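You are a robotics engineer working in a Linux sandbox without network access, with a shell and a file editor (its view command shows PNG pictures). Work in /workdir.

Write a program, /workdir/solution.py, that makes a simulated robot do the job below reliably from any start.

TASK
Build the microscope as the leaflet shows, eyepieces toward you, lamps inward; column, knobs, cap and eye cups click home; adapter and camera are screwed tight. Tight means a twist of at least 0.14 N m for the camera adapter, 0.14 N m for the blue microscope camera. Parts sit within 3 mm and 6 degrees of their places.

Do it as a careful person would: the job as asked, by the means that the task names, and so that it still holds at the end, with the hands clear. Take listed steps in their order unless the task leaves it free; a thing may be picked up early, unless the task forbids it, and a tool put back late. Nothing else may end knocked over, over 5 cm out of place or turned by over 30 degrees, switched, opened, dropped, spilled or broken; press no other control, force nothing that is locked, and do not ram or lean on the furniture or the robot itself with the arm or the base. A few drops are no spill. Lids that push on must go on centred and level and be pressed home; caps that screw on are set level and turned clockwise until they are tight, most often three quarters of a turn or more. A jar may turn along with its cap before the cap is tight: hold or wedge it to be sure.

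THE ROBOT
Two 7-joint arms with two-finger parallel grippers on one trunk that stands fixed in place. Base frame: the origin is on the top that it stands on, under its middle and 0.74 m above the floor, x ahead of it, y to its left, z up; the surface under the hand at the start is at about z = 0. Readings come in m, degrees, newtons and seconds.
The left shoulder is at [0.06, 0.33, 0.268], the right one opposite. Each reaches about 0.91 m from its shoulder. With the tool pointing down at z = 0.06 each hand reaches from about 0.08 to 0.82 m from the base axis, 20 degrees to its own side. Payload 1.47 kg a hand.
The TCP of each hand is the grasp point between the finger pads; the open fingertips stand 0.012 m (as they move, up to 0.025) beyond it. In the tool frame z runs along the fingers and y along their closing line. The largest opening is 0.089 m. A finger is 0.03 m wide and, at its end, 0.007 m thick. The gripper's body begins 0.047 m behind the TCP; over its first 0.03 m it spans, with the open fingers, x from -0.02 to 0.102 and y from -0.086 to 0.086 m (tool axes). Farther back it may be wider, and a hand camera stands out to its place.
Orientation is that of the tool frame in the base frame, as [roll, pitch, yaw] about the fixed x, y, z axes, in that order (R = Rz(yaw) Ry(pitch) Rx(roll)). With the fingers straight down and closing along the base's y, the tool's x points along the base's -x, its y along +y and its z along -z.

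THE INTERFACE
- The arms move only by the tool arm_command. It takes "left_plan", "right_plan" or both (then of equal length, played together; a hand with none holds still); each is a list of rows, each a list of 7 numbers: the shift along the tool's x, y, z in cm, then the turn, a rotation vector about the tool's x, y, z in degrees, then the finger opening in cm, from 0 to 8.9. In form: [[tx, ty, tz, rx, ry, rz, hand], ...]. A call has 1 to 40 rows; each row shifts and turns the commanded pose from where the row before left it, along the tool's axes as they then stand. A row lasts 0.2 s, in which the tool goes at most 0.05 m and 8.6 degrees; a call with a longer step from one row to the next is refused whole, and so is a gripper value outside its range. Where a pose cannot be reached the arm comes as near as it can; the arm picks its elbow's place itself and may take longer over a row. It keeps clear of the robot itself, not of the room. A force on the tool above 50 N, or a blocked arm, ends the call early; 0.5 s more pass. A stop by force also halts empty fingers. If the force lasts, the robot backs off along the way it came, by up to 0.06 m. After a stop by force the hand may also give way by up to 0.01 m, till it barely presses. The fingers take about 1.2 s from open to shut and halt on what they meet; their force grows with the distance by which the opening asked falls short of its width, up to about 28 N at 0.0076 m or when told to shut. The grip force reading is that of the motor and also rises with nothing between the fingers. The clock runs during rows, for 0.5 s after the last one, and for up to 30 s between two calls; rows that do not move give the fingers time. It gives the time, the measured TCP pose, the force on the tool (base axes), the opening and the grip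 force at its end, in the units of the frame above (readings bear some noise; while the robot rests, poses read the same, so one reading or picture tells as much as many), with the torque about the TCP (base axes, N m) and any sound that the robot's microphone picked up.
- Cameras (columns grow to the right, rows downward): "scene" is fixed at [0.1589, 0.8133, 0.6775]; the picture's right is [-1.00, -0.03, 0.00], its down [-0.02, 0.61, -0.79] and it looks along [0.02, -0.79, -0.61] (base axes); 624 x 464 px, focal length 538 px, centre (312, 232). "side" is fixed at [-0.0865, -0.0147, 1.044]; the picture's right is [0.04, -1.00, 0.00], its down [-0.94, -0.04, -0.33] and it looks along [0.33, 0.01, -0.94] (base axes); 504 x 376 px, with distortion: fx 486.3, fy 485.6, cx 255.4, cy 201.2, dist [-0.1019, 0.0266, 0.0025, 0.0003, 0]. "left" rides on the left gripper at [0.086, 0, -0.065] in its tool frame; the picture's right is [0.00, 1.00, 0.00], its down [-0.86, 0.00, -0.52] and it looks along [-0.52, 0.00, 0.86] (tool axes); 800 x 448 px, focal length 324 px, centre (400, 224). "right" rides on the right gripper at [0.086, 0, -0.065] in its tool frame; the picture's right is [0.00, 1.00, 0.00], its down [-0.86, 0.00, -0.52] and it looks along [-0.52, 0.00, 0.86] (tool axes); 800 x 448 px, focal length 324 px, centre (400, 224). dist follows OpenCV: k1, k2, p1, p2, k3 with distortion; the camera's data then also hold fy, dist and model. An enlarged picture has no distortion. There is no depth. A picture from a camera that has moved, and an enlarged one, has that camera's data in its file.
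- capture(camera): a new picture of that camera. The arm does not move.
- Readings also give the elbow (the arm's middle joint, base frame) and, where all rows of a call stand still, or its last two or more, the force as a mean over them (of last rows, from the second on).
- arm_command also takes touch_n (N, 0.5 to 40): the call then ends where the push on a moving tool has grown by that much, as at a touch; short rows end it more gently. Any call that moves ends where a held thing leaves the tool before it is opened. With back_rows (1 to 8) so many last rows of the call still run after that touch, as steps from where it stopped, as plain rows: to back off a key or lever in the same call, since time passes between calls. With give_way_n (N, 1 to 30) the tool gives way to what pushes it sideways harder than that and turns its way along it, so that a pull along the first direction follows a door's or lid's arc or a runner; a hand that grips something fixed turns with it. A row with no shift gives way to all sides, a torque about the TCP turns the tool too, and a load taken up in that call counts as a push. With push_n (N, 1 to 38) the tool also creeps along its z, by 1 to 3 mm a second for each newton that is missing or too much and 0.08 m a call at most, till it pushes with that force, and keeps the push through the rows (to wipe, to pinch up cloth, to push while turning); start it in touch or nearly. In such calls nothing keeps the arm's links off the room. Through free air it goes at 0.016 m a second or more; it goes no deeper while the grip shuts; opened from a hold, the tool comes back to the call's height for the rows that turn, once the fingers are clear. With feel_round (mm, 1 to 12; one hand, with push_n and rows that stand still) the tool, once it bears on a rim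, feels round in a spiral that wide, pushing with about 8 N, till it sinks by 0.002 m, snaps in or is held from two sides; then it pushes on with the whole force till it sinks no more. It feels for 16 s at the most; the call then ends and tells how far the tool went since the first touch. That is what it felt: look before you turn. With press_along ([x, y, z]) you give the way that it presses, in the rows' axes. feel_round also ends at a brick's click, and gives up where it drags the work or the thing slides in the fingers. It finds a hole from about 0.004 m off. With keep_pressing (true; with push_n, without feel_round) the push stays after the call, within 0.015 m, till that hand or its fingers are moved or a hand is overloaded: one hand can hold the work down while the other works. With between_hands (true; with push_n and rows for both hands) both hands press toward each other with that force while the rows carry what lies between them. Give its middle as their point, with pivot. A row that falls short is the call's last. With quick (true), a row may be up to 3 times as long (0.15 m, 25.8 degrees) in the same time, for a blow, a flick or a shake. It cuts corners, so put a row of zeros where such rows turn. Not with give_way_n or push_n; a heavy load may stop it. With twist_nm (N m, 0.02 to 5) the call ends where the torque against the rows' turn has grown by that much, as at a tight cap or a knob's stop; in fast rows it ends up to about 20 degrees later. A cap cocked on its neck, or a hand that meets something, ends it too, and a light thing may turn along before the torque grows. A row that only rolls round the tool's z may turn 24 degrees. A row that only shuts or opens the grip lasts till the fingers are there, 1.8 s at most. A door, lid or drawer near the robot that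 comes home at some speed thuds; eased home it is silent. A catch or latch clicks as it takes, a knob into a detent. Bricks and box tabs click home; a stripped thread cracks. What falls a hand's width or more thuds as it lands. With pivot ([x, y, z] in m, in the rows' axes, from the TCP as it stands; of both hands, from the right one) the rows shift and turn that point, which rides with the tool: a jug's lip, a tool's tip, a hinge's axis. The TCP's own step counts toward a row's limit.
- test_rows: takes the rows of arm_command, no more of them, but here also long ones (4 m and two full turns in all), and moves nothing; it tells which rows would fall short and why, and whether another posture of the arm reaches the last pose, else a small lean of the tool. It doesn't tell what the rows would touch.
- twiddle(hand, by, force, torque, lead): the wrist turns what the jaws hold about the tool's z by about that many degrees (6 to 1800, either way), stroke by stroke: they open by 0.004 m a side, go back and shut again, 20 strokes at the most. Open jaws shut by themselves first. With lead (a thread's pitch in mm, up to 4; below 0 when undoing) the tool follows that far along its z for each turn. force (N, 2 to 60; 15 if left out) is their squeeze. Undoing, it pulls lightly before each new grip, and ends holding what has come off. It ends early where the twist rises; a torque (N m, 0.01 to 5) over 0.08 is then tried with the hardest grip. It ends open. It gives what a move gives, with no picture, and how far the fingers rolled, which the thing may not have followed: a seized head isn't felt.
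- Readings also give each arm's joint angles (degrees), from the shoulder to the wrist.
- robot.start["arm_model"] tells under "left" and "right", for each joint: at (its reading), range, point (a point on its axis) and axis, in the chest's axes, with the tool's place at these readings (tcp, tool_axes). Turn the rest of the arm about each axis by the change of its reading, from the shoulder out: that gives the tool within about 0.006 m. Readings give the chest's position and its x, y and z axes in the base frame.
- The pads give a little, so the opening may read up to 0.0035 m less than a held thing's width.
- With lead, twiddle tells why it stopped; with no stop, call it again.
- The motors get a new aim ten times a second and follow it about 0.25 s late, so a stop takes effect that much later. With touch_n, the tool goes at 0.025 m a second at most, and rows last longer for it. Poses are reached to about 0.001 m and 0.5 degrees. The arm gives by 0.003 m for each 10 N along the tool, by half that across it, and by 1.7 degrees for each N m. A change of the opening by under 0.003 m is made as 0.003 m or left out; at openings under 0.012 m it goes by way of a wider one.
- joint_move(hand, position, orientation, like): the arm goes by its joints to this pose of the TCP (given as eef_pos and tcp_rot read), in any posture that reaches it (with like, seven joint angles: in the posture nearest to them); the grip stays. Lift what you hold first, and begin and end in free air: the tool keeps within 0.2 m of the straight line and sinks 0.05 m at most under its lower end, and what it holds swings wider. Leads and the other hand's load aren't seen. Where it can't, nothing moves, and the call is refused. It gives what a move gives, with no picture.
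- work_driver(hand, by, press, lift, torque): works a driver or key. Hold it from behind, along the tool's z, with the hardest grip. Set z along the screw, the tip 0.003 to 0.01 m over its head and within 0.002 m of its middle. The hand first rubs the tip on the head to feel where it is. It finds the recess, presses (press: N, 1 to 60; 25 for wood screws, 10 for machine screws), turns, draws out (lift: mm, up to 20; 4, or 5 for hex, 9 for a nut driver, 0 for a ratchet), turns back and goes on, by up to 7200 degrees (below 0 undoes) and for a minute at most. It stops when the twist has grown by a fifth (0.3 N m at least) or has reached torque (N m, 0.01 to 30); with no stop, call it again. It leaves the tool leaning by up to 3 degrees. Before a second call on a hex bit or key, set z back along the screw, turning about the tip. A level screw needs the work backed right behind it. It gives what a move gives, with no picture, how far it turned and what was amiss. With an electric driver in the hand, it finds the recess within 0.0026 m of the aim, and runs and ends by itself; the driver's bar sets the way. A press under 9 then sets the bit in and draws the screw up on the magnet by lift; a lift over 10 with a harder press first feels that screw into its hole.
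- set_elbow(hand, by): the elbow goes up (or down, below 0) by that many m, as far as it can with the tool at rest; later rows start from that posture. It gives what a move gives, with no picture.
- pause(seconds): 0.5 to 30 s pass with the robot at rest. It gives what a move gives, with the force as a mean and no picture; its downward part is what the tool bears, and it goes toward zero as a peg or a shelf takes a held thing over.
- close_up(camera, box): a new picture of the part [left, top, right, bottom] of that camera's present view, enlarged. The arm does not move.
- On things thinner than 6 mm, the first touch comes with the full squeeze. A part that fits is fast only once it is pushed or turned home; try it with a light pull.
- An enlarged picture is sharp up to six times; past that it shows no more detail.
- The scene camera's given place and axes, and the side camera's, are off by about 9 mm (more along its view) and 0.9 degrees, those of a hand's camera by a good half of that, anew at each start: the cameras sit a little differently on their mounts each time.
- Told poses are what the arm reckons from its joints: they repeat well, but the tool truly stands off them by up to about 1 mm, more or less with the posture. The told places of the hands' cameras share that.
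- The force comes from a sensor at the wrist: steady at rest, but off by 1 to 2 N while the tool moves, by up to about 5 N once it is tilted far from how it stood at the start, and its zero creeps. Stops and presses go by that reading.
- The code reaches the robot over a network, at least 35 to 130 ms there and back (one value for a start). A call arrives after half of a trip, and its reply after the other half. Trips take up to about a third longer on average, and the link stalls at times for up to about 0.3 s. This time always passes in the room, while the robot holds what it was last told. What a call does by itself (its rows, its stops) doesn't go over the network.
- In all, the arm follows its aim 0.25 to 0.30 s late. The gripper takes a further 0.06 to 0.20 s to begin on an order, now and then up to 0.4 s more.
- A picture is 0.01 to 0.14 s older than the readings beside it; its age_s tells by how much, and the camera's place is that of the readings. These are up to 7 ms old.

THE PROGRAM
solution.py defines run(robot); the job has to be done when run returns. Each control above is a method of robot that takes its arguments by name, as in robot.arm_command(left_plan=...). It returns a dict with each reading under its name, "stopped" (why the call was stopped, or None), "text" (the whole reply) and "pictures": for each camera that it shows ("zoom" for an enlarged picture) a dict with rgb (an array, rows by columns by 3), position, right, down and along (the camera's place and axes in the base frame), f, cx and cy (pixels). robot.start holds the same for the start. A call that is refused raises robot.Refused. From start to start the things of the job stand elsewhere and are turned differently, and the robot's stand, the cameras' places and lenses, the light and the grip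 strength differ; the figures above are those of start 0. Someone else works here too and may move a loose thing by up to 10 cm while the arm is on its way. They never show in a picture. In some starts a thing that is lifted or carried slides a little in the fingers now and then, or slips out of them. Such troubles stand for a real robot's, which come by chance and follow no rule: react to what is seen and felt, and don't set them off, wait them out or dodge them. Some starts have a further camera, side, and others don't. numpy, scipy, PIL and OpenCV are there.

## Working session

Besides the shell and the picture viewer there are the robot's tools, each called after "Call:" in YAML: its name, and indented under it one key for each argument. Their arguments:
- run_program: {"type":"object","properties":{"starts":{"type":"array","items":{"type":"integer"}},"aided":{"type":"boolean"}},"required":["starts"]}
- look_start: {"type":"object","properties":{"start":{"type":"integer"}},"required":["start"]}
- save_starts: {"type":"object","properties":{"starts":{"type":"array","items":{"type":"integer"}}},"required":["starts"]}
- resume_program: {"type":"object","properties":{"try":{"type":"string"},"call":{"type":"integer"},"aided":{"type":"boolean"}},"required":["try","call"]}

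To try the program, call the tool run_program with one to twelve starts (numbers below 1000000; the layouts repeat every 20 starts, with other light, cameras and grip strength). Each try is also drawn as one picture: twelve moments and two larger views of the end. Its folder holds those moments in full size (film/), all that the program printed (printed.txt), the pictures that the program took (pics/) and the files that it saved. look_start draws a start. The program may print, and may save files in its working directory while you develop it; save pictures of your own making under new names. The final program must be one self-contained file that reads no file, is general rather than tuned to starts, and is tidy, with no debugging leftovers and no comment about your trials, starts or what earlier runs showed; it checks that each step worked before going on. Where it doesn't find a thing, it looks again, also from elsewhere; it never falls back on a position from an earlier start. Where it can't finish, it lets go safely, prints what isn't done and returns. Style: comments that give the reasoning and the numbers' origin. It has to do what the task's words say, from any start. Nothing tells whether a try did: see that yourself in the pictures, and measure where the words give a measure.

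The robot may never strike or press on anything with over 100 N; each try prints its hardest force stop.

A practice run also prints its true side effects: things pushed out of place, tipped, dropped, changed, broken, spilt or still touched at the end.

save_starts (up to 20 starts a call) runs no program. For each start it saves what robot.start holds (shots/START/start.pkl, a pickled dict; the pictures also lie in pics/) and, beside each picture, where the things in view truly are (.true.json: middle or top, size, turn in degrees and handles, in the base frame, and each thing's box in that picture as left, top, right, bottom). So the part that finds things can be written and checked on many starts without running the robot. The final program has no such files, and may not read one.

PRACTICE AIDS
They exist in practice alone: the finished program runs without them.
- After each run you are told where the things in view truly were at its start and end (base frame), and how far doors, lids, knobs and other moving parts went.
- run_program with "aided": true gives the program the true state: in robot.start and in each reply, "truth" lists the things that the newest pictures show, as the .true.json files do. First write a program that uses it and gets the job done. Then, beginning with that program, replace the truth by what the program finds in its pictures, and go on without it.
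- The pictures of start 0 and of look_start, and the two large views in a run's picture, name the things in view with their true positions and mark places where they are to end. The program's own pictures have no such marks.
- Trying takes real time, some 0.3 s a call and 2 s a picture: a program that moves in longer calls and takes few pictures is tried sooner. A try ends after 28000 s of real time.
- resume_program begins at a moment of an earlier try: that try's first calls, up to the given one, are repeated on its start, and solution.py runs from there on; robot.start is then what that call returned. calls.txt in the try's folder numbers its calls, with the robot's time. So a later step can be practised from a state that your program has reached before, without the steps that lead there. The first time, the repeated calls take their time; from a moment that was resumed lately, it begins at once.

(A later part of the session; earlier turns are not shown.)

```bash
cd /workdir; cat src/p6* src/p2*
```

```text
def finger_edges(opening):
    """Each finger's outline as the camera sees it: its back, its tip, and its pad's end and far side."""
    tip, pad = fingertip(opening), opening / 2
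    strokes = [((15.55, pad + 7.05, tip - 3), (15.55, pad + 7.05, tip - 16)),
               ((14.95, pad + 2, tip - 0.6), (14.95, pad + 6, tip - 0.6)),
               ((-12, pad, tip), (12, pad, tip)),
               ((-15.25, pad, tip - 5), (-15.25, pad, tip - 32))]
    return Model(*[Stroke(*np.multiply(ends, (1, side, 1))) for ends in strokes for side in (1, -1)])


def finger_views(shots, back):
    """Views of the fingers for a fit. back(numbers) is the tool's pose in the camera's frame."""
    return [(shot, finger_edges(shot.width), back, ()) for shot in shots]


def rough_mount(shots):
    """Where the camera truly sits in the tool frame, by the fingers in these shots. It may be
    a centimetre off its told place, so the fit starts from many guesses."""
    def fitted(guess):
        views = finger_views(shots, lambda numbers: inv(guess @ twist(numbers)))
        numbers, met = fit(views, (5, 5, 8, 0.2, 0.2, 0.2), (5, 3, 2, 1, 1))
        return guess @ twist(numbers), met

    guesses = [MOUNT @ shift(*offset) for offset in itertools.product((-5, 0, 5), (-5, 0, 5), (-8, 0, 8))]
    return max(map(fitted, guesses), key=lambda found: found[1])[0]


def fine_mount(finger_shots, base_shots, base):
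    """The same more closely: the fingers tell the camera's place, and the base, seen from all round and
    from near and far, tells which way it looks and its zoom. Gives the share of the edges met as well."""
    mount = rough_mount(finger_shots)

    def back(numbers):
        return np.diag([1 + numbers[6], 1 + numbers[6], 1, 1]) @ inv(mount @ twist(numbers[:6]))

    def base_in(shot):
        return lambda numbers: back(numbers) @ inv(shot.tool) @ base @ twist(numbers[7:])

    base_views = [(shot, BASE.model, base_in(shot), ()) for shot in base_shots]
    numbers, met = fit(finger_views(finger_shots, back) + base_views,
                       (2, 2, 2, 1, 1, 1, 0.01, 5, 5, 0.5, 0.1, 0.1, 2), (4, 3, 2, 1, 0.5, 0.5))
    return mount @ twist(numbers[:6]), 1 + numbers[6], met


class Overview:
    """Several wide shots laid over each other as level slices through the room. An edge stands
    out only in the slice at its true height, which tells tall things from flat ones and from print."""
    CELL, BORDER = 1.5, 115   # the border, in cells, is as wide as the largest thing reaches

    def __init__(self, shots):
        self.shots, self.slices = shots, {}
        eyes = np.array([shot.camera[:2, 3] for shot in shots])
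        self.low = eyes.min(0) - 200   # what lies farther from under the camera is seen too slanted
        self.size = tuple(int(side / self.CELL) for side in np.ptp(eyes, axis=0) + 400)
        self.clear = [shot.clear() for shot in shots]

    def slice(self, z, tone=None):
        """How much of a tone there is at height z, or else the edges there. Each is a vector at
        twice its angle, so that either side may be the darker one, and of length 1 if it's clear."""
        if (z, tone) not in self.slices:
            total, count = 0, 0.3
            grid = shift(*self.low, z) @ np.diag([self.CELL, self.CELL, 1, 1])
            for shot, clear in zip(self.shots, self.clear):
                lens = np.c_[shot.focal * np.eye(3, 2), np.r_[shot.centre, 1]]
                warp = lens @ (inv(shot.camera) @ grid)[:3, [0, 1, 3]]
                image, seen = (cv2.warpPerspective(layer.astype(np.float32), warp, self.size,
                                                   flags=cv2.INTER_LINEAR | cv2.WARP_INVERSE_MAP)
                               for layer in (shot.image if tone is None else shot.tones[tone], clear))
                seen = cv2.erode(seen, np.ones((5, 5)))
                if tone is None:
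                    dx, dy = (cv2.Sobel(image, -1, *order, scale=1 / 8) for order in ((1, 0), (0, 1)))
                    image = np.array([(dy * dy - dx * dx).sum(2), -2 * (dx * dy).sum(2)])
                    image /= (dx * dx + dy * dy).sum(2) + 0.05 ** 2
                total, count = total + image * seen, count + seen
            layers = (total / count).reshape(-1, *self.size[::-1])
            self.slices[z, tone] = np.pad(layers, [(0, 0)] + [(self.BORDER,) * 2] * 2)
        return self.slices[z, tone]

    def guesses(self, model, rest, repeat):
        """Yields (score, the share of its top that has the right tone, pose) for a thing that
        rests like this on the level, the likeliest first."""
        above = apply(inv(rest), (0, 0, 1e4))
        edges, ways = model.outline(above, 2.0)
        edges, ways = apply(rest, edges), ways @ rest[:3, :3].T
        edges = [(point, way) for point, way in zip(edges, ways) if abs(way[2]) < 0.9]
        edges, faces = edges[::len(edges) // 120 + 1], []
        for shape in model.solids:
            points = apply(shape.at, shape.skin(3))
            points = points[~model.hides(above, points + 1.5 * above / norm(above), -1)]
            if shape.tone is not None:   # small shapes get more than their share: they tell the way round
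                faces += [(point, shape.tone) for point in apply(rest, points[::int(len(points) ** 0.5) + 1])]
        reach = max(norm(point[:2]) for point, _ in edges)
        count = int(np.ceil(repeat / min(np.degrees(5 / reach), 15))) or 1   # its rim moves 5 mm at most
        best, turns, toned = np.zeros((3, *self.size[::-1]), np.float32)
        for yaw in np.arange(count) * repeat / count:
            spin, (shape, colour) = turn(z=yaw), np.zeros((2, *best.shape), np.float32)

            def add(total, point, tone, weights):
                x, y = np.round(apply(spin, point)[:2] / self.CELL).astype(int) + self.BORDER
                # Slices lie 8 mm apart: then shots from 130 mm apart agree within a cell.
                for layer, weight in zip(self.slice(8 * round(point[2] / 8), tone), weights):
                    cv2.scaleAdd(layer[y:y + self.size[1], x:x + self.size[0]], weight, total, total)

            for point, way in edges:
                angle = 2 * (np.arctan2(way[1], way[0]) + np.radians(yaw))
                add(shape, point, None, np.array([np.cos(angle), np.sin(angle)]) / len(edges))
            for point, tone in faces:
                add(colour, point, tone, [1 / len(faces)])
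            better = shape * colour > best
            best[better], turns[better], toned[better] = (shape * colour)[better], yaw, colour[better]
        peaks = np.argwhere((best == cv2.dilate(best, np.ones((9, 9)))) & (best > 0.05))
        for row, column in peaks[np.argsort(-best[tuple(peaks.T)])]:
            place = self.low + self.CELL * np.array([column, row])
            yield best[row, column], toned[row, column], shift(*place) @ turn(z=turns[row, column]) @ rest

    def matches(self, kind, others, count, levels):
        """Yields (the share of edges met, that of the right tone, pose) for where a thing may stand,
        or may have fallen on one of these levels."""
        model, skin = kind.model, kind.model.skin(5)

        def likeliest(rest, number):
            guesses = self.guesses(model, rest, kind.repeat if abs(rest[2, 2]) > 0.999 else 360)
            return list(itertools.islice((g for g in guesses if clearance(apply(g[2], skin), others) > -4), number))

        def refined(pose, *more):   # a few edges that peep out from behind other things are no match
            in_full = sum(len(shot.outline(model, inv(shot.camera) @ pose)[0]) for shot in self.shots)
            frame = shift(*apply(pose, model.middle))
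            return refine(model, pose, self.shots, frame, *more, in_full * 0.7 * bool(levels))

        for _, toned, pose in likeliest(shift(z=kind.stand), 6 + 2 * count):
            hiding = others + [(kind.holder, pose)] if kind.holder else others
            pose, met = refined(pose, (3, 3, 1.5, 0.01, 0.01, 5), hiding, (4, 2, 1.5))
            pose[2, 3] = kind.stand   # its height is known better than it's seen from so far
            yield met, toned, pose
        fallen = [guess for level in levels for rest in kind.rests(level) for guess in likeliest(rest, 2)]
        for _, toned, pose in sorted(fallen, key=lambda guess: -guess[0])[:25]:
            pose, met = refined(pose, (4, 4, 4, 12, 12, 12), others, (6, 4, 3, 2, 1.5, 1))
            points = apply(pose, skin)
            low = points[:, 2].min()   # from so far its height is good to some 5 mm
            if abs(low) < 7 or abs(clearance(points - 3 * UP, others) + 3) < 4:   # it doesn't float
                yield 0.9 * met, toned, shift(z=max(0, -low)) @ pose   # with six numbers free, chance meets more

    def find(self, kind, others, count=1, levels=(), doubted=lambda pose: False):
        """The poses of up to so many things of this kind, apart from the others. True matches score
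        0.5 or more, and chance ones mostly under 0.4; less is made of one in a doubted pose."""
        skin, found = kind.model.skin(5), []
        matches = [(met * (0.6 if doubted(pose) else 1), toned, pose)
                   for met, toned, pose in self.matches(kind, others, count, levels)]
        for met, toned, pose in sorted(matches, key=lambda match: -match[0] * min(match[1], 0.8)):
            apart = clearance(apply(pose, skin), [(kind.model, other) for other in found]) > -2
            if apart and met * min(toned / 0.6, 1) > 0.42:
                found.append(pose)
        return found[:count]

# ----------------------------------------------------------------------------------------
# Shapes. One description of each thing serves to find it in pictures, to tell what it
# hides, and to keep the hand clear of it.
# ----------------------------------------------------------------------------------------

DARK, PALE, BLUE, GOLD, SHINY = range(5)   # a shiny thing has no colour of its own


def line(start, end, spacing):
    """Points along a line, short of its corners, each with the line's direction."""
    start, way = np.array(start, float), np.subtract(end, start)
    count = int(norm(way) / spacing) + 2
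    share = 0.06 + 0.88 * (np.arange(count) + 0.5) / count
    return np.hstack([start + share[:, None] * way, np.tile(way / norm(way), (count, 1))])


def circle(radius, z, spacing):
    angle = np.linspace(0, 2 * np.pi, int(2 * np.pi * radius / spacing) + 6, endpoint=False)
    cos, sin, zero = np.cos(angle), np.sin(angle), np.zeros(len(angle))
    return np.c_[radius * cos, radius * sin, zero + z, -sin, cos, zero]


class Shape:
    """A piece of a thing, placed at `at` in the thing's frame. Without a tone it's only an
    obstacle; with `edges` off it has edges too round or too buried to measure by."""
    solid, chamfer = True, 0.0

    def __init__(self, tone=None, at=np.eye(4), edges=True):
        self.tone, self.at, self.back = tone, at, inv(at)
        self.edges = edges and tone is not None


class Box(Shape):
    def __init__(self, x, y, z, *tone, corner=0.0, soft=0.0, **options):
        """Each size is (from, to), or one number for a width about zero. Its upright edges may be
        rounded by `corner`, and those round its top and bottom by `soft`."""
        super().__init__(*tone, **options)
        self.low, self.high = np.array([(-s / 2, s / 2) if np.isscalar(s) else s for s in (x, y, z)], float).T
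        self.middle, self.soft = (self.low + self.high) / 2, soft
        # Its core is a prism with some facets to a corner. The box lies `soft` outside of that.
        facets = 3 if corner > soft else 0
        half = (self.high - self.low) / 2 - (corner, corner, soft)
        plan = np.array([half[:2] * signs + (corner - soft) * np.array([np.cos(angle), np.sin(angle)])
                         for quarter, signs in enumerate(((1, 1), (-1, 1), (-1, -1), (1, -1)))
                         for angle in np.pi / 2 * (quarter + np.linspace(0, 1, facets + 1))])
        bottom, top = (self.middle + np.c_[plan, np.full(len(plan), z)] for z in (-half[2], half[2]))
        walls = np.cross(top - np.roll(top, 1, axis=0), (0, 0, 1))
        self.normals = np.vstack([walls / norm(walls)[:, None], (0, 0, -1), (0, 0, 1)])
        self.offsets = (self.normals * np.vstack([top, bottom[0], top[0]])).sum(1)
        self.lines = [edge for i in range(len(plan)) for edge in (   # ends, the two faces, and whether it's sharp
            (bottom[i - 1], bottom[i], i, -2, not soft), (top[i - 1], top[i], i, -1, not soft),
            (bottom[i], top[i], i, (i + 1) % len(plan), not corner))]

    def outline(self, eye, spacing):
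        """Its sharp edges, and of the rounded ones those along which the view grazes it."""
        facing = self.normals @ eye > self.offsets
        lines = []
        for start, end, one, other, sharp in self.lines:
            if sharp or facing[one] != facing[other]:
                across = np.cross(end - start, eye - start)
                outward = self.soft * np.sign(across @ (start - self.middle)) * across / (norm(across) + 1e-9)
                lines.append(line(start + outward, end + outward, spacing))
        return np.vstack(lines or [np.zeros((0, 6))])

    def skin(self, spacing):
        ticks = [np.linspace(a, b, int((b - a) / spacing) + 2) for a, b in zip(self.low, self.high)]
        grid = np.stack(np.meshgrid(*ticks), -1).reshape(-1, 3)
        return grid[((grid == self.low) | (grid == self.high)).any(1)]

    def crosses(self, eye, rays, inset):
        rates = rays @ self.normals.T
        shares = (self.offsets + 0.6 * self.soft - inset - self.normals @ eye) / np.where(rates == 0, 1e-9, rates)
        return np.where(rates < 0, shares, 0).max(1) < np.where(rates < 0, 1, shares).min(1)

    def distance(self, points):
        beyond = np.maximum(self.low - points, points - self.high)
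        return norm(np.maximum(beyond, 0)) + np.minimum(beyond.max(1), 0)


class Round(Shape):
    def __init__(self, radius, z, *tone, bore=0.0, **options):
        """A cylinder about z, or a cone where radius is a pair. A bore is a hole in its top."""
        super().__init__(*tone, **options)
        self.radii, self.z = np.broadcast_to(np.array(radius, float), 2), np.array(z, float)
        self.bore, self.middle = bore, np.array([0, 0, np.mean(z)])

    def radius(self, z):
        return self.radii[0] + (self.radii[1] - self.radii[0]) * (z - self.z[0]) / (self.z[1] - self.z[0])

    def outline(self, eye, spacing):
        lines = [circle(r, z, spacing) for r, z in zip(self.radii, self.z)]
        graze = self.radius(eye[2]) / max(norm(eye[:2]), 1e-9)
        if abs(graze) < 1:   # the two lines along which the view grazes the wall
            for angle in np.arctan2(eye[1], eye[0]) + np.array([1, -1]) * np.arccos(graze):
                ends = np.c_[self.radii * np.cos(angle), self.radii * np.sin(angle), self.z]
                lines.append(line(*ends, spacing))
        return np.vstack(lines)

    def skin(self, spacing):
        rings = [(self.radius(z), z) for z in np.linspace(*self.z, int(np.ptp(self.z) / spacing) + 2)]
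        rings += [(r, z) for edge, z in zip(self.radii, self.z)
                  for r in np.arange(self.bore + spacing / 2, edge, spacing)]
        return np.vstack([circle(r, z, spacing)[:, :3] for r, z in rings])

    def crosses(self, eye, rays, inset):
        rays = np.where(np.abs(rays) < 1e-9, 1e-9, rays)
        a, b = (self.z[0] + inset - eye[2]) / rays[:, 2], (self.z[1] - inset - eye[2]) / rays[:, 2]
        enter, leave = np.clip(np.minimum(a, b), 0, 1), np.clip(np.maximum(a, b), 0, 1)
        nearest = np.clip(-(rays[:, :2] @ eye[:2]) / (rays[:, :2] ** 2).sum(1), enter, leave)
        points = eye + np.stack([enter, nearest, leave])[..., None] * rays
        return (enter < leave) & (norm(points[..., :2]) < self.radius(points[..., 2]) - inset).any(0)

    def distance(self, points):
        z = points[:, 2]
        beyond = np.c_[norm(points[:, :2]) - self.radius(np.clip(z, *self.z)),
                       np.maximum(self.z[0] - z, z - self.z[1])]
        return norm(np.maximum(beyond, 0)) + np.minimum(beyond.max(1), 0)


class Rim(Shape):
    """An edge on a face, such as a hole's mouth: round (a radius) or square (two widths).
    Of a chamfered mouth it's the lower edge that stands out."""
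    solid = False

    def __init__(self, size, z, chamfer=0.0, at=np.eye(4)):
        super().__init__(SHINY, at)
        self.size, self.z, self.chamfer = size, z, chamfer

    def outline(self, eye, spacing):
        if np.isscalar(self.size):
            return circle(self.size, self.z, spacing)
        corners = np.c_[np.array([(1, 1), (-1, 1), (-1, -1), (1, -1)]) * self.size / 2, np.full(4, self.z)]
        return np.vstack([line(corners[i - 1], corners[i], spacing) for i in range(4)])


class Stroke(Shape):
    """A single straight edge."""
    solid = False

    def __init__(self, start, end):
        super().__init__(SHINY)
        self.ends = start, end

    def outline(self, eye, spacing):
        return line(*self.ends, spacing)


class Model:
    """Shapes that belong together. All points are given in the model's own frame."""

    def __init__(self, *shapes):
        self.shapes = shapes
        self.solids = [shape for shape in shapes if shape.solid]
        if self.solids:
            skin = self.skin(8)
            self.middle = (skin.min(0) + skin.max(0)) / 2
            self.radius = norm(skin - self.middle).max()

    @functools.lru_cache
    def skin(self, spacing):
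        """Points all over it, and one inside each of its shapes."""
        return np.vstack([apply(shape.at, [*shape.skin(spacing), shape.middle]) for shape in self.solids])

    def hides(self, eye, points, inset=0.25):
        """Which points it hides. The inset keeps its own edges in view; below zero it widens."""
        hidden = np.zeros(len(points), bool)
        for shape in self.solids:
            hidden |= shape.crosses(apply(shape.back, eye), (points - eye) @ shape.at[:3, :3], inset)
        return hidden

    def outline(self, eye, spacing):
        """The edges seen from eye: points, and their directions."""
        edges = []
        for shape in self.shapes:
            if shape.edges:
                points, ways = np.hsplit(shape.outline(apply(shape.back, eye), spacing), 2)
                edges.append([apply(shape.at, points), apply(shape.at, points - (0, 0, shape.chamfer)),
                              ways @ shape.at[:3, :3].T])
        on_face, points, ways = map(np.vstack, zip(*edges))
        seen = ~self.hides(eye, on_face)
        return points[seen], ways[seen]

    def distance(self, points):
        return np.min([shape.distance(apply(shape.back, points)) for shape in self.solids], axis=0)


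def clearance(points, bodies, least=20.0):
    """The least distance from these points to any of these (model, pose) pairs, up to `least`."""
    points = np.asarray(points)
    squares = np.einsum("ij,ij->i", points, points)
    for model, pose in bodies:
        middle = apply(pose, model.middle)
        near = points[squares - points @ (2 * middle) + middle @ middle < max(0, model.radius + least) ** 2]
        if len(near):
            least = min(least, model.distance((near - pose[:3, 3]) @ pose[:3, :3]).min())
    return least


# ----------------------------------------------------------------------------------------
# The gripper, in the tool frame. Sizes are from the robot's data and from close-ups.
# ----------------------------------------------------------------------------------------

WIDE_OPEN = 88.9
PAD = 15.5   # half a finger's width
# The hand's camera as it is told: right along the tool's y, looking 31 degrees off its z.
MOUNT = shift(86.2, 0, -65) @ turn(y=-31.16) @ turn(z=90)


def tool_behind(picture):
    """The tool's pose, from where a hand camera's picture is told to have been taken."""
    camera = shift(*(1000 * np.array(picture["position"])))
    camera[:3, :3] = Rotation.from_matrix(np.c_[picture["right"], picture["down"], picture["along"]]).as_matrix()
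    return camera @ inv(MOUNT)


def fingertip(opening):
    """How far the tips stand beyond the TCP. Each finger swings on a link 55 mm long, which
    stands 35.5 mm outward and 42 mm forward when the hand is wide open."""
    return 10.4 + np.sqrt(55 ** 2 - (35.465 - (WIDE_OPEN - opening) / 2) ** 2) - 42.04


def fingers(opening):
    tip, pad = fingertip(opening), opening / 2
    return Model(*[Box(2 * PAD, (pad, pad + thick), (tip - back, tip - front), at=turn(z=side))
                   for side in (0, 180) for thick, front, back in ((7, 0, 17), (14, 17, 50))])


def palm(opening):
    """All of the hand that lies behind its fingers."""
    links = [Box(36, (max(opening / 2 - 5, 0), opening / 2 + 41), (-95, fingertip(opening) - 50), at=turn(z=side))
             for side in (0, 180)]
    return Model(*links,
                 Box(40, 110, (-77, -47)), Box(76, 110, (-200, -77)), Box((-56, -20), 44, (-125, -79)),
                 Box((66, 104), 44, (-95, -54)), Box((38, 80), 16, (-130, -80)))   # camera and its rod
```

```bash
cd /workdir; cat src/p3*; cat dev/off.py; cat dev/w.py
```

```text
# ----------------------------------------------------------------------------------------
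# The kit. Sizes were measured from close-ups; how the parts go together is the leaflet's.
# A part's frame has its origin under its axis, z up and x as the built microscope's,
# whose x runs from the stage to the column.
# ----------------------------------------------------------------------------------------

TRAY = 4.0   # the trays' thickness
X, Y, Z = facing_down(90), facing_down(), turn(x=90)   # tools that close along a part's three axes
ANY_WAY, LEANS = range(0, 360, 30), (0, 16, -16, 24, -24)
ANY_TURN, HALF_TURNS = [turn(z=yaw) for yaw in ANY_WAY], [turn(), turn(z=180)]


class Grasp:
    """A way to take a part: the tool's pose in the part's frame, the width between the pads,
    how much it is to be avoided, and how much wider the fingers open for it."""

    def __init__(self, tool, width, cost, spare=14):
        self.tool, self.width, self.cost = tool @ shift(z=-fingertip(width)), width, cost
        self.opening = width + spare


def grasps(yaws, width, tips, pad_x=0, leans=(0,)):
    """The fingertips go down to the height `tips`, and stand pad_x toward the camera's side.
    A leaning finger is raised till its lower corner is where its tip would be."""
    return [Grasp(shift(z=tips + PAD * abs(np.sin(np.radians(tilt)))) @ facing_down(yaw) @ shift(pad_x) @ turn(y=tilt),
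                  width, (tilt / 15) ** 2) for yaw in yaws for tilt in leans]


def presses(width, top):
    """The ways to set the fingertips on a top at this height: flat, or with either corner."""
    return [press for pad_x, tilt in ((0, 0), (13, 24), (-13, -24))
            for press in grasps(ANY_WAY, width, top, pad_x, [tilt])]


class Kind:
    def __init__(self, name, shapes, grasps=(), waists=(), repeat=360, spins=None, stand=0.0, holder=(), sunk=0,
                 sockets=(), stands=True, way=(0, 0, 1), sags=0.0, squeezed=0, rolls=None, gentle=8, drops=0,
                 slack=1.8, clicks_at=(), presses=()):
        self.name, self.model, self.grasps = name, Model(*shapes), grasps
        self.waists = waists                    # where it can be pinched from any slant: (closing, width, middle)
        self.repeat = repeat                    # it is the same again after this turn about z; 0 if round
        self.turns = [turn(z=angle) for angle in range(0, 360, repeat or 30)]
        self.spins = spins or self.turns        # the same, or turns about another axis
        self.stand = TRAY + stand               # its origin's height as it's laid out
        self.holder = Model(*holder) if holder else None
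        self.sunk = sunk                        # how deep it stands in its holder
        self.sockets = sockets                  # the turns with which it fits there
        self.stands = stands                    # whether it stays up anywhere else
        self.way = np.array(way, float)         # the way out of its seat
        self.sags = sags                        # by how many degrees it hangs forward there
        self.squeezed = squeezed                # what the fingers are told to shut to
        self.rolls = rolls                      # the frame of a round piece that may roll between the pads
        self.gentle = gentle                    # the push, in N, with which it's slid into its seat
        self.drops = drops                      # it's lowered to so far short of home
        self.slack = slack                      # it may be let go, or clicked, so far short of that
        self.clicks_at = clicks_at              # the pushes that are tried to click it
        self.presses = presses                  # how the fingertips can stand on it for that

    def resting(self, pose, level):
        """It's turned as in this pose, and rests on a level with its middle over the origin."""
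        return shift(*-apply(pose, self.model.middle)[:2], level - apply(pose, self.model.skin(5))[:, 2].min()) @ pose

    def rests(self, level, tilts=(0, 30, 55, 85, 120, 180), step=45):
        """The ways in which it may lie on a level after a fall, or lean on something there."""
        return [self.resting(turn(y=tilt) @ turn(z=spin), level)
                for tilt in tilts for spin in range(0, self.repeat if self.repeat and tilt % 180 else 1, step)]

    def righted(self, pose):
        """Of the poses in which it looks just the same, the most upright one."""
        return min((pose @ spin for spin in self.spins), key=lambda pose: round(lean(pose)))

    @functools.lru_cache
    def pinches(self, up):
        """The ways to take it from above, with the pads' middle or a corner, where `up` is that in its own axes."""
        tools = {}
        for (closing, width, middle), spin, side in itertools.product(self.waists, self.spins, (0, 180)):
            for tilt in range(0, 360, 15):
                tool = spin @ shift(*middle) @ closing @ turn(z=side) @ turn(y=tilt)
                if tool[:3, 2] @ up < -0.37 and abs(tool[:3, 1] @ up) < 0.2:   # it leans by 68 degrees at most
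                    tools[tuple(tool.round(2).flat)] = tool, width
        pinches = []
        for tool, width in tools.values():
            pads = fingers(width).skin(4)
            for aside, deep in ((0, 12), (0, 6), (8, 6), (-8, 6), (0, 3), (9, 3), (-9, 3), (13, 3), (-13, 3)):
                grasp = Grasp(tool @ shift(aside, 0, deep), width, 12 / deep - 1 + abs(aside) / 10, spare=8)
                if self.model.distance(apply(grasp.tool, pads)).min() > -0.5:   # they meet nothing wider
                    pinches.append(grasp)
        return pinches


BASE = Kind("base", [
    Box((-90, 140), 170, (-24, 0), PALE, edges=False),
    Round(34, (0, 4), edges=False), Rim(34, 4), Rim(34, 0), Rim(29.3, 0), Rim(29.3, 2.8),
    Box(36.3, 46.3, (0, 26), DARK, at=shift(113)),
    *[Box(24.5, 18.5, (0, 18), DARK, at=shift(-6, y)) for y in (68, -68)],
    *[Round(7, (0, 10), SHINY, at=shift(38, y)) for y in (34, -34)]], stand=20)

PLATE = Kind("stage plate", [Round(29, (0, 9.3), DARK)],
             grasps(ANY_WAY, 58, 5) + grasps(ANY_WAY, 58, 4.5, 11, (12, 22))
             + grasps(ANY_WAY, 58, 4.5, -11, (-12, -22)),
             [(Y, 58, (0, 0, 5))], repeat=0, slack=2.8)

CLIP = Kind("stage clip", [
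    Round(3, (0, 9), SHINY), Round(6.5, (9, 24.8), SHINY), Box((-30, -5), 7, (9.6, 10.6), SHINY)],
    grasps(ANY_WAY, 13, 12.5, leans=LEANS), [(facing_down(yaw), 13, (0, 0, 20)) for yaw in range(0, 180, 15)],
    stand=2, holder=[Round(8, (-2, 9))], sunk=9, sockets=ANY_TURN, stands=False)

COLUMN = Kind("column", [Box(20, 30, (0, 176.4), SHINY), Rim((17.3, 27), 178)], grasps((0, 180), 30, 138),
              [(Y, 30, (0, 0, 140)), (X, 20, (0, 0, 140))], repeat=180, holder=[Box(34, 44, (0, 26))], sunk=26,
              slack=3.5, clicks_at=(20, 27), presses=grasps(ANY_WAY, 0, 178))

SPACER = Kind("height spacer", [Box(34, 44, (0, 42), DARK), Rim((20.3, 30.3), 42, 1.2)],
              grasps((0, 180), 44, 20, 19, (-26, -30)) + grasps((90, 270), 34, 18, 23, (-26.5, -29, -32)),
              [(Y, 44, (0, 0, 24)), (X, 34, (0, 0, 24)), (Z, 42, (0, 0, 21))], repeat=180)

ARM = Kind("focus arm", [
    Box(38, 54, (0, 44), PALE), Rim((20.3, 30.3), 44, 1.2), Box((-42, -15), 54, (0, 44), PALE, edges=False),
    Box((-86, -38), 30.2, (21.5, 42.3), PALE, corner=3.5, soft=3.5),
    Round(32, (22, 42), PALE, bore=24, at=shift(-113)), Rim(24.1, 42, 1.5, shift(-113)),
    *[Rim(3.4, 0, at=shift(-30, y, 22) @ turn(x=90)) for y in (27, -27)]],
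    grasps([180], 54, 22, 35), [(Y, 54, (-28, 0, 30)), (Z, 44, (-28, 0, 22))], sags=0.8)

CAP = Kind("column cap", [Box(28.2, 38, (0, 8.5), DARK), Box(28, 38.2, (8, 14), DARK, corner=2.3, soft=2.3),
                          Rim((22.7, 32.7), 0), Rim((20.3, 30.3), 0, -1.2)],
           grasps((0, 180), 38, 2.5) + grasps((90, 270), 28, 2.5),
           [(Y, 38, (0, 0, 8)), (X, 28, (0, 0, 8)), (Z, 13, (0, 0, 6.6))],
           repeat=180, slack=4.5, clicks_at=(18, 25, 32), presses=grasps(ANY_WAY, 0, 14))

# A knob's origin is the middle of its inner face, and its pin points along -x.
ROLLED = [turn(x=angle) for angle in range(0, 360, 15)]
KNOB = Kind("focus knob", [Round(16.7, (0, 17.8), DARK, at=turn(y=90)), Round(2.9, (-10, 0), SHINY, at=turn(y=90))],
            grasps([0], 34, -6, PAD + 1.5), [(Y, 34, (9, 0, 0))], spins=ROLLED, stand=17,
            holder=[Box((-3, 21), 34, (-17, -11))], sunk=10, sockets=ROLLED[::2], way=(1, 0, 0), gentle=5, slack=3)

# A lamp shines along -x.
LAMP_HEAD = shift(1.8, 0, 77.2) @ turn(y=55)
LAMP = Kind("spot lamp", [
    Box(12, 18, (0, 35.2), DARK), Round(3.8, (35.2, 68), DARK),
    Round(10, (-26, -6), DARK, at=LAMP_HEAD), Round((10, 6), (-6, 0), DARK, at=LAMP_HEAD)],
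    grasps([0], 20, 52, -6),
    [(Y, 20, (-11, 0, 68)), *[(closing, width, (0, 0, z)) for closing, width in ((X, 12), (Y, 18)) for z in (10, 29)]],
    holder=[Box(20.5, 26.6, (0, 20))], sunk=20, sockets=HALF_TURNS, stands=False, rolls=LAMP_HEAD @ shift(z=-13))

# Its collar is low, so the fingertips reach 6 mm past it, and it slides that far into its ring when it's let go.
OBJECTIVE = Kind("objective lens", [Round(23.6, (0, 40), DARK), Round(29, (40, 52), DARK), Rim(20.2, 52, 1.5)],
                 grasps(ANY_WAY, 58, 34), [(Y, 58, (0, 0, 46)), (Z, 52, (0, 0, 26))], repeat=0, gentle=5, drops=7)

TUBES = {side: shift(-50, y, 91.7) @ turn(y=-35) for side, y in (("left", 31), ("right", -31))}   # their mouths
PORT = shift(22, 0, 84)
HEAD = Kind("microscope head", [
    Round(20, (0, 22), DARK), Box((-26.2, 40), 56, (22, 74.2), PALE, corner=11.7, soft=3.2),
    Round(12.8, (-10, 0), DARK, at=PORT), Round(9, (0, 5), SHINY, at=PORT),
    *[shape for at in TUBES.values() for shape in (
        Round(15.4, (-22, 0), DARK, at=at), Rim(11.8, 0, 1.5, at), Round(17, (-47.5, -22), PALE, at=at))]],
    grasps([0], 56, 40, 17), [(Y, 56, (18, 0, 48)), (X, 66, (7, 0, 34))],
    stand=2, holder=[Round(30, (-2, 22))], sunk=22, sockets=ANY_TURN, gentle=6)

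ADAPTER = Kind("camera adapter", [Round(15, (0, 25.8), SHINY), Round(9, (25.8, 31.1), GOLD)],
               grasps(ANY_WAY, 30, 6), [(Y, 30, (0, 0, 15)), (Z, 31, (0, 0, 15.5))], repeat=0)

CAMERA = Kind("microscope camera", [
    Round(15.7, (0, 8.1), SHINY), Box(41.4, 41.4, (8.1, 41.5), BLUE, corner=4.7, soft=1.8)],
    grasps((0, 90, 180, 270), 42, 16), [(Y, 42, (0, 0, 25)), (Z, 42, (0, 0, 21))], repeat=90)

EYEPIECE = Kind("eyepiece", [
    Round(11.6, (0, 21), SHINY), Round(15, (21, 41.8), DARK), Round(12, (41.8, 48), DARK, bore=9),
    Rim(11, 49), Rim(9, 49)],
    grasps(ANY_WAY, 30, 24, leans=LEANS), [(Y, 30, (0, 0, 35)), (Z, 49, (0, 0, 24))],
    repeat=0, stand=1, holder=[Round(17, (-1, 21))], sunk=22, sockets=ANY_TURN, gentle=5)

CUP = Kind("eye cup", [
    Round(16, (0, 9), DARK, bore=12.5), Round(18, (9, 18), DARK, bore=16), Rim(16.4, 18), Rim(12.6, 14.5),
    Rim(12.6, 0)],
    grasps(ANY_WAY, 36, 3, leans=LEANS), [(Y, 36, (0, 0, 12))], repeat=0,
    squeezed=33, gentle=3, slack=3, clicks_at=(13, 19),
    presses=presses(27, 18))

# In the order of the search: what is large or plain to tell comes first, and masks its place.
KIT = [BASE, ARM, HEAD, OBJECTIVE, PLATE, COLUMN, CAMERA, SPACER, CAP, ADAPTER,
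       LAMP, LAMP, EYEPIECE, EYEPIECE, CUP, CUP, KNOB, KNOB, CLIP, CLIP]
"""offline: load saved shots"""
import pickle,time,json,glob,os,sys
for f in('p1_frames','p2_shapes','p3_kit','p4_arm','p5_vision','p6_search'): exec(open(f'/workdir/src/{f}.py').read())
np.set_printoptions(suppress=True,linewidth=200,precision=2)
CAL={'left':np.array([-0.592, -1.092, 8.14, 0.417, -0.067, 0.08]),'right':np.array([4.872, -4.027, 5.565, 0.172, -0.309, -0.26])}
class FH:
    def __init__(s,n,w,m,z=1): s.zoom=z; s.name,s.width,s.mount,s.part,s.focal,s.half=n,w,m,None,324,np.array([400,224])
def load(f,hand=None,width=88.9):
    d=json.load(open(f+'.json')); d['rgb']=cv2.imread(f+'.png')[...,::-1]; n=d.get('hand',hand)
    s=Shot(d,FH(n,d.get('width',width),np.array(d['mount']) if 'mount' in d else MOUNT@twist(CAL[n]))); s.rgb=d['rgb']; s.name=os.path.basename(f); s.d=d; return s
def overlay(shot,items,others=(),g=.6):
    im=(255*(shot.rgb/255.)**g).astype('u1').copy()
    for k,(m,p) in enumerate(items):
        q=inv(shot.camera)@p; P,_=shot.outline(m,q,[*others,*[x for x in items if x[1] is not p and x[0].solids]])
        for u in shot.pixels(apply(q,P)): cv2.circle(im,tuple(np.round(u*16).astype(int)),18,[(255,40,0),(0,255,0),(255,0,255),(255,255,0)][k%4],-1,cv2.LINE_AA,4)
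    cv2.putText(im,shot.name,(4,14),0,.5,(255,255,0)); return im
def sheet(ims,out='/workdir/pics/a.png',cols=2,sc=1):
    ims=[cv2.resize(i,None,fx=sc,fy=sc,interpolation=cv2.INTER_AREA) for i in ims]; H=max(i.shape[0] for i in ims); W=max(i.shape[1] for i in ims)
    ims=[np.pad(i,((0,H-i.shape[0]),(0,W-i.shape[1]),(0,0))) for i in ims]
    while len(ims)%cols: ims.append(ims[0]*0)
    cv2.imwrite(out,np.vstack([np.hstack(ims[i:i+cols]) for i in range(0,len(ims),cols)])[...,::-1])

KINDS={k.name:k for k in KIT}
def shots_of(run,want=lambda n,m:True):
    M=pickle.load(open(f'/workdir/runs/{run}/meta.pkl','rb')); o=[]
    FS=sorted([f for f in glob.glob(f'/workdir/runs/{run}/pics/*.json') if '/000_' not in f and 'true' not in f and 'scene' not in f],key=lambda f:int(os.path.basename(f).split('_')[0]))[-len(M):]
    assert len(FS)==len(M),(len(FS),len(M))
    for (n,m),f in zip(M.items(),FS):
        if not want(n,m): continue
        f=f[:-5]; d=json.load(open(f+'.json')); d['rgb']=cv2.imread(f+'.png')[...,::-1]; h=FH(m['hand'],m['width'],m['mount'],m.get('zoom',1))
        if m['held']: h.part=type('T',(),dict(kind=KINDS[m['held'][0]])); h.hold=m['held'][1]
        s=Shot(d,h); s.white=s.brightest(); s.rgb=d['rgb']; s.name='%s %d %s'%(run[:3]+run[9:],n,m['step']); s.m=m; s.n=n; s.bodies=lambda but,m=m:[(KINDS[k].model,p) for k,p in m['things'] if not(k==but[0] and norm(p[:3,3]-but[1][:3,3])<15)]; o.append(s)
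    return o


# ---- dev wrapper ----
import pickle, time, base64, traceback
np.set_printoptions(suppress=True,linewidth=250,precision=1)
class D: t0=time.time(); quiet=False; n=0; step='survey'; job=None; meta={}; f=None
def log(*a):
    if D.f is None: D.f=open('log.txt','w')
    print(D.n,*a,file=D.f,flush=True)
KINDS={k.name:k for k in KIT}
_call=Link.call
def call(self,c,**a):
    if time.time()-D.t0>LIMIT: raise RuntimeError('out of real time')
    try: r=_call(self,c,**a)
    except Failure as e: D.n+=1; log('REFUSED',str(e)[:200]); raise
    D.n+=1
    if c in('capture','close_up'): return r
    ex=[x.replace('hand out of reach, approached as far as the arm can','OOR')[:130] for x in r['text'].split('\n') if x and not x.startswith(('clock','left_','right_','chest','left joints allow','right joints allow','head pan'))]
    ex=['TOUCH' if 'force on the tool changed' in x else x for x in ex]
    ex=[x.replace('hardest press','HP')[:40] if x.startswith('hardest press') else x for x in ex if not x.startswith('stops so far')]
    if c=='joint_move' and (r['stopped'] or np.abs(wrap(np.array(r[a['hand']+'_joint angles'])-a['like'])).max()>4): ex.append('LIKE %s'%np.round(a['like']))
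    for h in D.job.hands if [x for x in ex if x[:2]!='HP'] or not D.quiet else ():
        if a.get('hand')==h.name or h.name+'_plan' in a:
            o={k:v for k,v in a.items() if not k.endswith('_plan') and k not in('hand','position','orientation','like','press_along')}
            log('  ',h.name[0],'swing' if c=='joint_move' else len(a.get(h.name+'_plan',[])),o or '','t%.0f'%r['clock'],'p',h.pose[:3,3],'y%.0f'%heading(h.pose),'F',h.force,'M',r[h.name+'_moment'],'w%.1f'%h.width,'q' if c=='joint_move' or 'push_n' in a else '',h.joints.round().astype(int) if c=='joint_move' or 'push_n' in a else '','S%s'%(D.job.other(h).idle-D.job.other(h).force).round().astype(int) if D.job.other(h).steadying else '',ex or '')
    return r
Link.call=call
_look=Hand.look
def look(self,points=None):
    s=_look(self,points); s.n=D.n; J=D.job
    D.meta[D.n]=dict(step=D.step,hand=self.name,width=self.width,mount=self.mount,zoom=self.zoom,held=self.part and (self.part.kind.name,self.hold),things=[(t.kind.name,t.pose) for t in J.things if t.pose is not None],fits=[])
    return s
Hand.look=look
_measure=Bench.measure; _refine=refine
def refine(*a,**k):
    r=_refine(*a,**k); D.mets.append(r[1]); return r
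D.mets=[]
def measure(self,thing,shots,frame,spread,*a,**k):
    p=thing.pose; D.mets=[]; ok=_measure(self,thing,shots,frame,spread,*a,**k)
    log('SEE',thing.kind.name,[s.n for s in shots],ok,'met',np.round(D.mets,2).tolist(),'moved',untwist(inv(frame)@thing.pose@inv(p)@frame),'at',untwist(thing.pose))
    for s in shots: D.meta.get(s.n,{'fits':[]})['fits'].append((thing.kind.name,thing.pose))
    return ok
Bench.measure=measure
_ch=Job.check_hold
def check_hold(self,hand,shot=None):
    shot=shot or hand.look(apply(hand.pose@hand.hold,hand.part.kind.model.skin(10)))
    p=hand.hold; D.mets=[]; r=_ch(self,hand,shot); log('HOLD',shot.n,np.round(D.mets,2).tolist(),'moved',untwist(hand.hold@inv(p))); D.meta[shot.n]['fits'].append((hand.part.kind.name,shot.tool@hand.hold)); return r
Job.check_hold=check_hold
_si=Job.slide_in
def slide_in(self,hand,home,*a):
    log('   in  off',(inv(home)@hand.pose@hand.hold)[:3,3])
    try: return _si(self,hand,home,*a)
    finally: log('   out off',(inv(home)@hand.pose@hand.hold)[:3,3])
Job.slide_in=slide_in
_cr=Hand.creep
def creep(self,goal,way,*a):
    e0=self.pose[:3,3]-goal[:3,3]; D.quiet=True; _cr(self,goal,way,*a); D.quiet=False; e=self.pose[:3,3]-goal[:3,3]; log('CREEP',e0-e0@way*way,'->',e-e@way*way,'%.1f'%(e@way),'p',self.pose[:3,3],'F',self.force)
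Hand.creep=creep
_mf=Job.misfit
def misfit(self,seat,shots):
    r=_mf(self,seat,shots); log('FIT',r,untwist(inv(self.home(seat))@self.built[seat.name].pose),'head %.1f %.1f'%self.astray() if 'head' in self.built else ''); return r
Job.misfit=misfit
_fi=Job.fell_in
def fell_in(self,seat):
    D.mets=[]; r=_fi(self,seat)
    if D.mets: log('FELL',r,np.round(D.mets,2).tolist())
    return r
Job.fell_in=fell_in
_print=print
def print(*a,**k):
    if 'file' not in k: log('PRINT',*a)
    _print(*a,**k)
_choose=Job.choose
def choose(self,*a):
    t=time.process_time(); r=_choose(self,*a); r and log('CHOSE',r[1].name,'lean','%.0f/%.0f'%(180-lean(r[0].pose@r[2].tool),180-lean(r[3]@r[2].tool)),'w',r[2].width,'yaw %.0f'%heading(r[0].pose@r[2].tool),'to','%.0f'%heading(r[3]@r[2].tool),'%.1fs'%(time.process_time()-t)); return r
Job.choose=choose
_ma=Overview.matches
def matches(self,*a):
    self.last=list(_ma(self,*a)); return self.last
Overview.matches=matches
_lh=Job.look_at_head
def look_at_head(self):
    r=_lh(self); log('HEAD %.1f %.1f'%self.astray(),r); return r
Job.look_at_head=look_at_head
_find=Overview.find
def find(self,kind,*a,**k):
    r=_find(self,kind,*a,**k); log('FIND',kind.name,[untwist(p) for p in r],[(round(float(m[0]),2),round(float(m[1]),2),round(lean(m[2]))) for m in sorted(self.last,key=lambda m:-m[0]*min(m[1],.8))[:4]]); return r
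Overview.find=find
_mm=fine_mount
def fine_mount(*a):
    r=_mm(*a); log('MOUNT',untwist(inv(MOUNT)@r[0]).round(2).tolist(),round(r[1],4),round(r[2],2)); return r
def save(J,tag):
    ix=lambda t:None if t is None else [x is t for x in J.things].index(True)
    hs={id(k.holder):k.name for k in KIT if k.holder}
    S=dict(n=D.n,static=D.static,things=[(t.pose,ix(t.parent)) for t in J.things],holders=[(hs[id(m)],p) for m,p in J.fixtures if id(m) in hs],
           hands=[(h.mount,h.opening,h.offsets[-9:],ix(h.part),h.hold) for h in J.hands],built={k:ix(v) for k,v in J.built.items()},busy=J.hands.index(J.busy),sounds=J.link.sounds,clock=J.link.readings['clock'],
           more=[(h.white,h.steadying,h.way_out) for h in J.hands],idle=[h.idle for h in J.hands],zoom=[h.zoom for h in J.hands],laid=[t.laid for t in J.things])
    pickle.dump(S,open(f'state_{tag}.pkl','wb')); pickle.dump(D.meta,open('meta.pkl','wb'))
def restore(robot,S):
    for k,v in S['static'].items():
        if k=='pictures' or k not in robot.start: robot.start[k]=v
    D.static=S['static']; J=D.job=Job(robot); D.n=S['n']; T=lambda i:None if i is None else J.things[i]
    for t,(p,i) in zip(J.things,S['things']): t.pose,t.parent=p,T(i)
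    J.fixtures=[b for b in J.fixtures if b is not UNSEEN]+[(LEAFLET,shift(460))]+[(KINDS[n].holder,p) for n,p in S['holders']]
    for h,(m,o,off,i,hold) in zip(J.hands,S['hands']): h.mount,h.opening,h.offsets,h.part,h.hold=m,o,off,T(i),hold
    for k,i in S['built'].items(): J.things[i].seat=SEATS.get(k)
    J.built={k:T(i) for k,i in S['built'].items()}; J.busy=J.hands[S['busy']]; J.link.sounds=S['sounds']
    for h,m in zip(J.hands,S.get('more',[(np.log(np.array([190.,190,180])),False,[])]*2)): h.white,h.steadying,h.way_out=m
    for h,m in zip(J.hands,S.get('idle',[None,None])): h.idle=m
    for h,m in zip(J.hands,S.get('zoom',[1,1])): h.zoom=m
    for t,p in zip(J.things,S.get('laid',[t.pose for t in J.things])): t.laid=p
    J.square_up()
    log('resumed at clock',S['clock'],robot.start['clock']); return J
def begin(robot):
    if RESUME: return restore(robot,pickle.loads(base64.b64decode(RESUME)))
    D.static={k:v for k,v in robot.start.items() if k not in('pictures','text','truth')}; D.static['pictures']={h:{k:robot.start['pictures'][h][k] for k in('f','cx','cy')} for h in('left','right')}
    J=D.job=Job(robot); J.survey(); return J
def run(robot):
    t0=time.time()
    try:
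        J=begin(robot)
        if ORBIT: save(J,0); return orbit(J)
        for i,seat in enumerate(STEPS[:UNTIL]):
            if seat.name in J.built: continue
            D.step=seat.name; save(J,i); log('=====',i,seat.name,'real %.0f'%(time.time()-t0)); J.do(seat)
        save(J,'end'); J.clear_hands(); print('done',J.link.sounds,J.doubts)
    except Exception as e:
        log(traceback.format_exc()); print('FAILED',D.step,repr(e)[:200])
    finally:
        pickle.dump(D.meta,open('meta.pkl','wb'))
def orbit(J):
    for h,c,kinds in((J.hands[0],(300,310),(ARM,COLUMN,SPACER,CAP,CLIP,PLATE)),(J.hands[1],(300,-170),(HEAD,OBJECTIVE,CAMERA,ADAPTER,LAMP,EYEPIECE,CUP,KNOB))):
        J.park(J.other(h))
        for yaw in(90,30,-30,-90,-150,150):
            eye=np.r_[c+np.array([np.cos(np.radians(yaw)),np.sin(np.radians(yaw))])*(150,190),250]
            for dz in(0,40,80):
                T=shift(*eye)@shift(z=dz)@facing_down(yaw)@shift(-86,0,65); p=h.chain.posture([T])
                if p and p[0]<8 and clearance(apply(T,J.bulk(h)),J.bodies(),25)>=25: break
            else: continue
            try: J.travel(h,T)
            except Failure as e: log(e); continue
            for k in kinds:
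                for t in [t for t in J.things if t.kind is k][:2 if k is KNOB else 1]:
                    D.step=k.name; P=apply(t.pose,k.model.skin(10)); q=apply(inv(h.pose@h.mount),P.mean(0))
                    if (np.abs(q[:2]/q[2]*h.focal)<h.half).all(): s=h.look(P); D.meta[s.n]['fits'].append((k.name,t.pose))
```

```bash
cd /workdir; grep -n "def look" -A28 src/p4_arm.py; ls -d runs/04[5-8]*; for r in runs/0*; do echo $r $(stat -c %y $r/calls.txt 2>/dev/null | cut -c9-19); done | awk '{split($1,a,"_"); c[a[1]]=c[a[1]]" "$3} END{for(k in c) print k, c[k]}' | sort | awk 'NF>4'; cat dev/mk.sh; grep -n "measure\|best_fit\|look" dev/mock*.py | head -30
```

```text
281:    def look(self, points=None):
282-        """A picture; where points are given, one enlarged to the part that holds them."""
283-        if points is None:
284-            picture = self.link.call("capture", camera=self.name)["pictures"][self.name]
285-        else:
286-            seen = apply(inv(self.pose @ self.mount), points)
287-            pixels = np.clip(seen[:, :2] / np.maximum(seen[:, 2:], 1) * self.focal, -self.half, self.half)
288-            low, high = pixels.min(0), pixels.max(0)
289-            half = self.half * np.clip(((high - low) / self.half).max() / 2 + 0.05, 1 / 6, 1)   # sharp up to 6 times
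290-            middle = self.half + np.clip((low + high) / 2, half - self.half, self.half - half)
291-            box = [int(round(side)) for side in (*(middle - half), *(middle + half))]
292-            picture = self.link.call("close_up", camera=self.name, box=box)["pictures"]["zoom"]
293-        shot = Shot(picture, self)
294-        if points is None:
295-            self.white = shot.brightest()
296-        shot.white = self.white
297-        self.offsets.append(1000 * self.reading("eef_pos") - shot.tool[:3, 3])
298-        return shot
runs/045_start0
runs/046_start0
runs/047_start121
runs/047_start19
runs/047_start208
runs/047_start334
runs/048_start111
runs/048_start45
runs/048_start66
runs/048_start89
runs/014  00:00:00 00:00:00 00:00:00 00:00:00 00:00:00 00:00:00
runs/015  00:00:00 00:00:00 00:00:00 00:00:00 00:00:00 00:00:00
runs/016  00:00:00 00:00:00 00:00:00 00:00:00
runs/018  00:00:00 00:00:00 00:00:00 00:00:00
runs/019  00:00:00 00:00:00 00:00:00 00:00:00
runs/030  00:00:00 00:00:00 00:00:00 00:00:00
runs/037  00:00:00 00:00:00 00:00:00 00:00:00
runs/038  00:00:00 00:00:00 00:00:00 00:00:00
runs/040  00:00:00 00:00:00 00:00:00 00:00:00
runs/041  00:00:00 00:00:00 00:00:00 00:00:00
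runs/042  00:00:00 00:00:00 00:00:00 00:00:00
runs/043  00:00:00 00:00:00 00:00:00 00:00:00
runs/047  00:00:00 00:00:00 00:00:00 00:00:00
runs/048  00:00:00 00:00:00 00:00:00 00:00:00
for s in "$@"; do (python3 /workdir/dev/mock.py $s > /tmp/mk$s.txt 2>&1; grep -v "^[0-9]* *[lr] [0-9s]" /tmp/mock$s/log.txt | grep -v " out \| in  off\|CREEP\|FIT None" | cut -c1-200 | awk '/=====/{printf "| %s %s: ",$4,$5; next}/CHOSE/{printf "%s L%s y%s>%s %s ",$3,$5,$9,$11,$12;next}{print}' >> /tmp/mk$s.txt) & done; wait; for s in "$@"; do cat /tmp/mk$s.txt; echo; done
41:Hand.look=lambda h,points=None: FS(h)
42:Bench.measure=lambda *a,**k: True
44:Bench.best_fit=lambda s,t,p,*a:(p,1)
47:    if 'head' in self.built: self.look_at_head(); t,a=SEQ.pop(0); self.place(self.built['head'],shift(0,a)@self.seated(SEATS['head'])@turn(z=t)); log('HEADSET',t,a)
```

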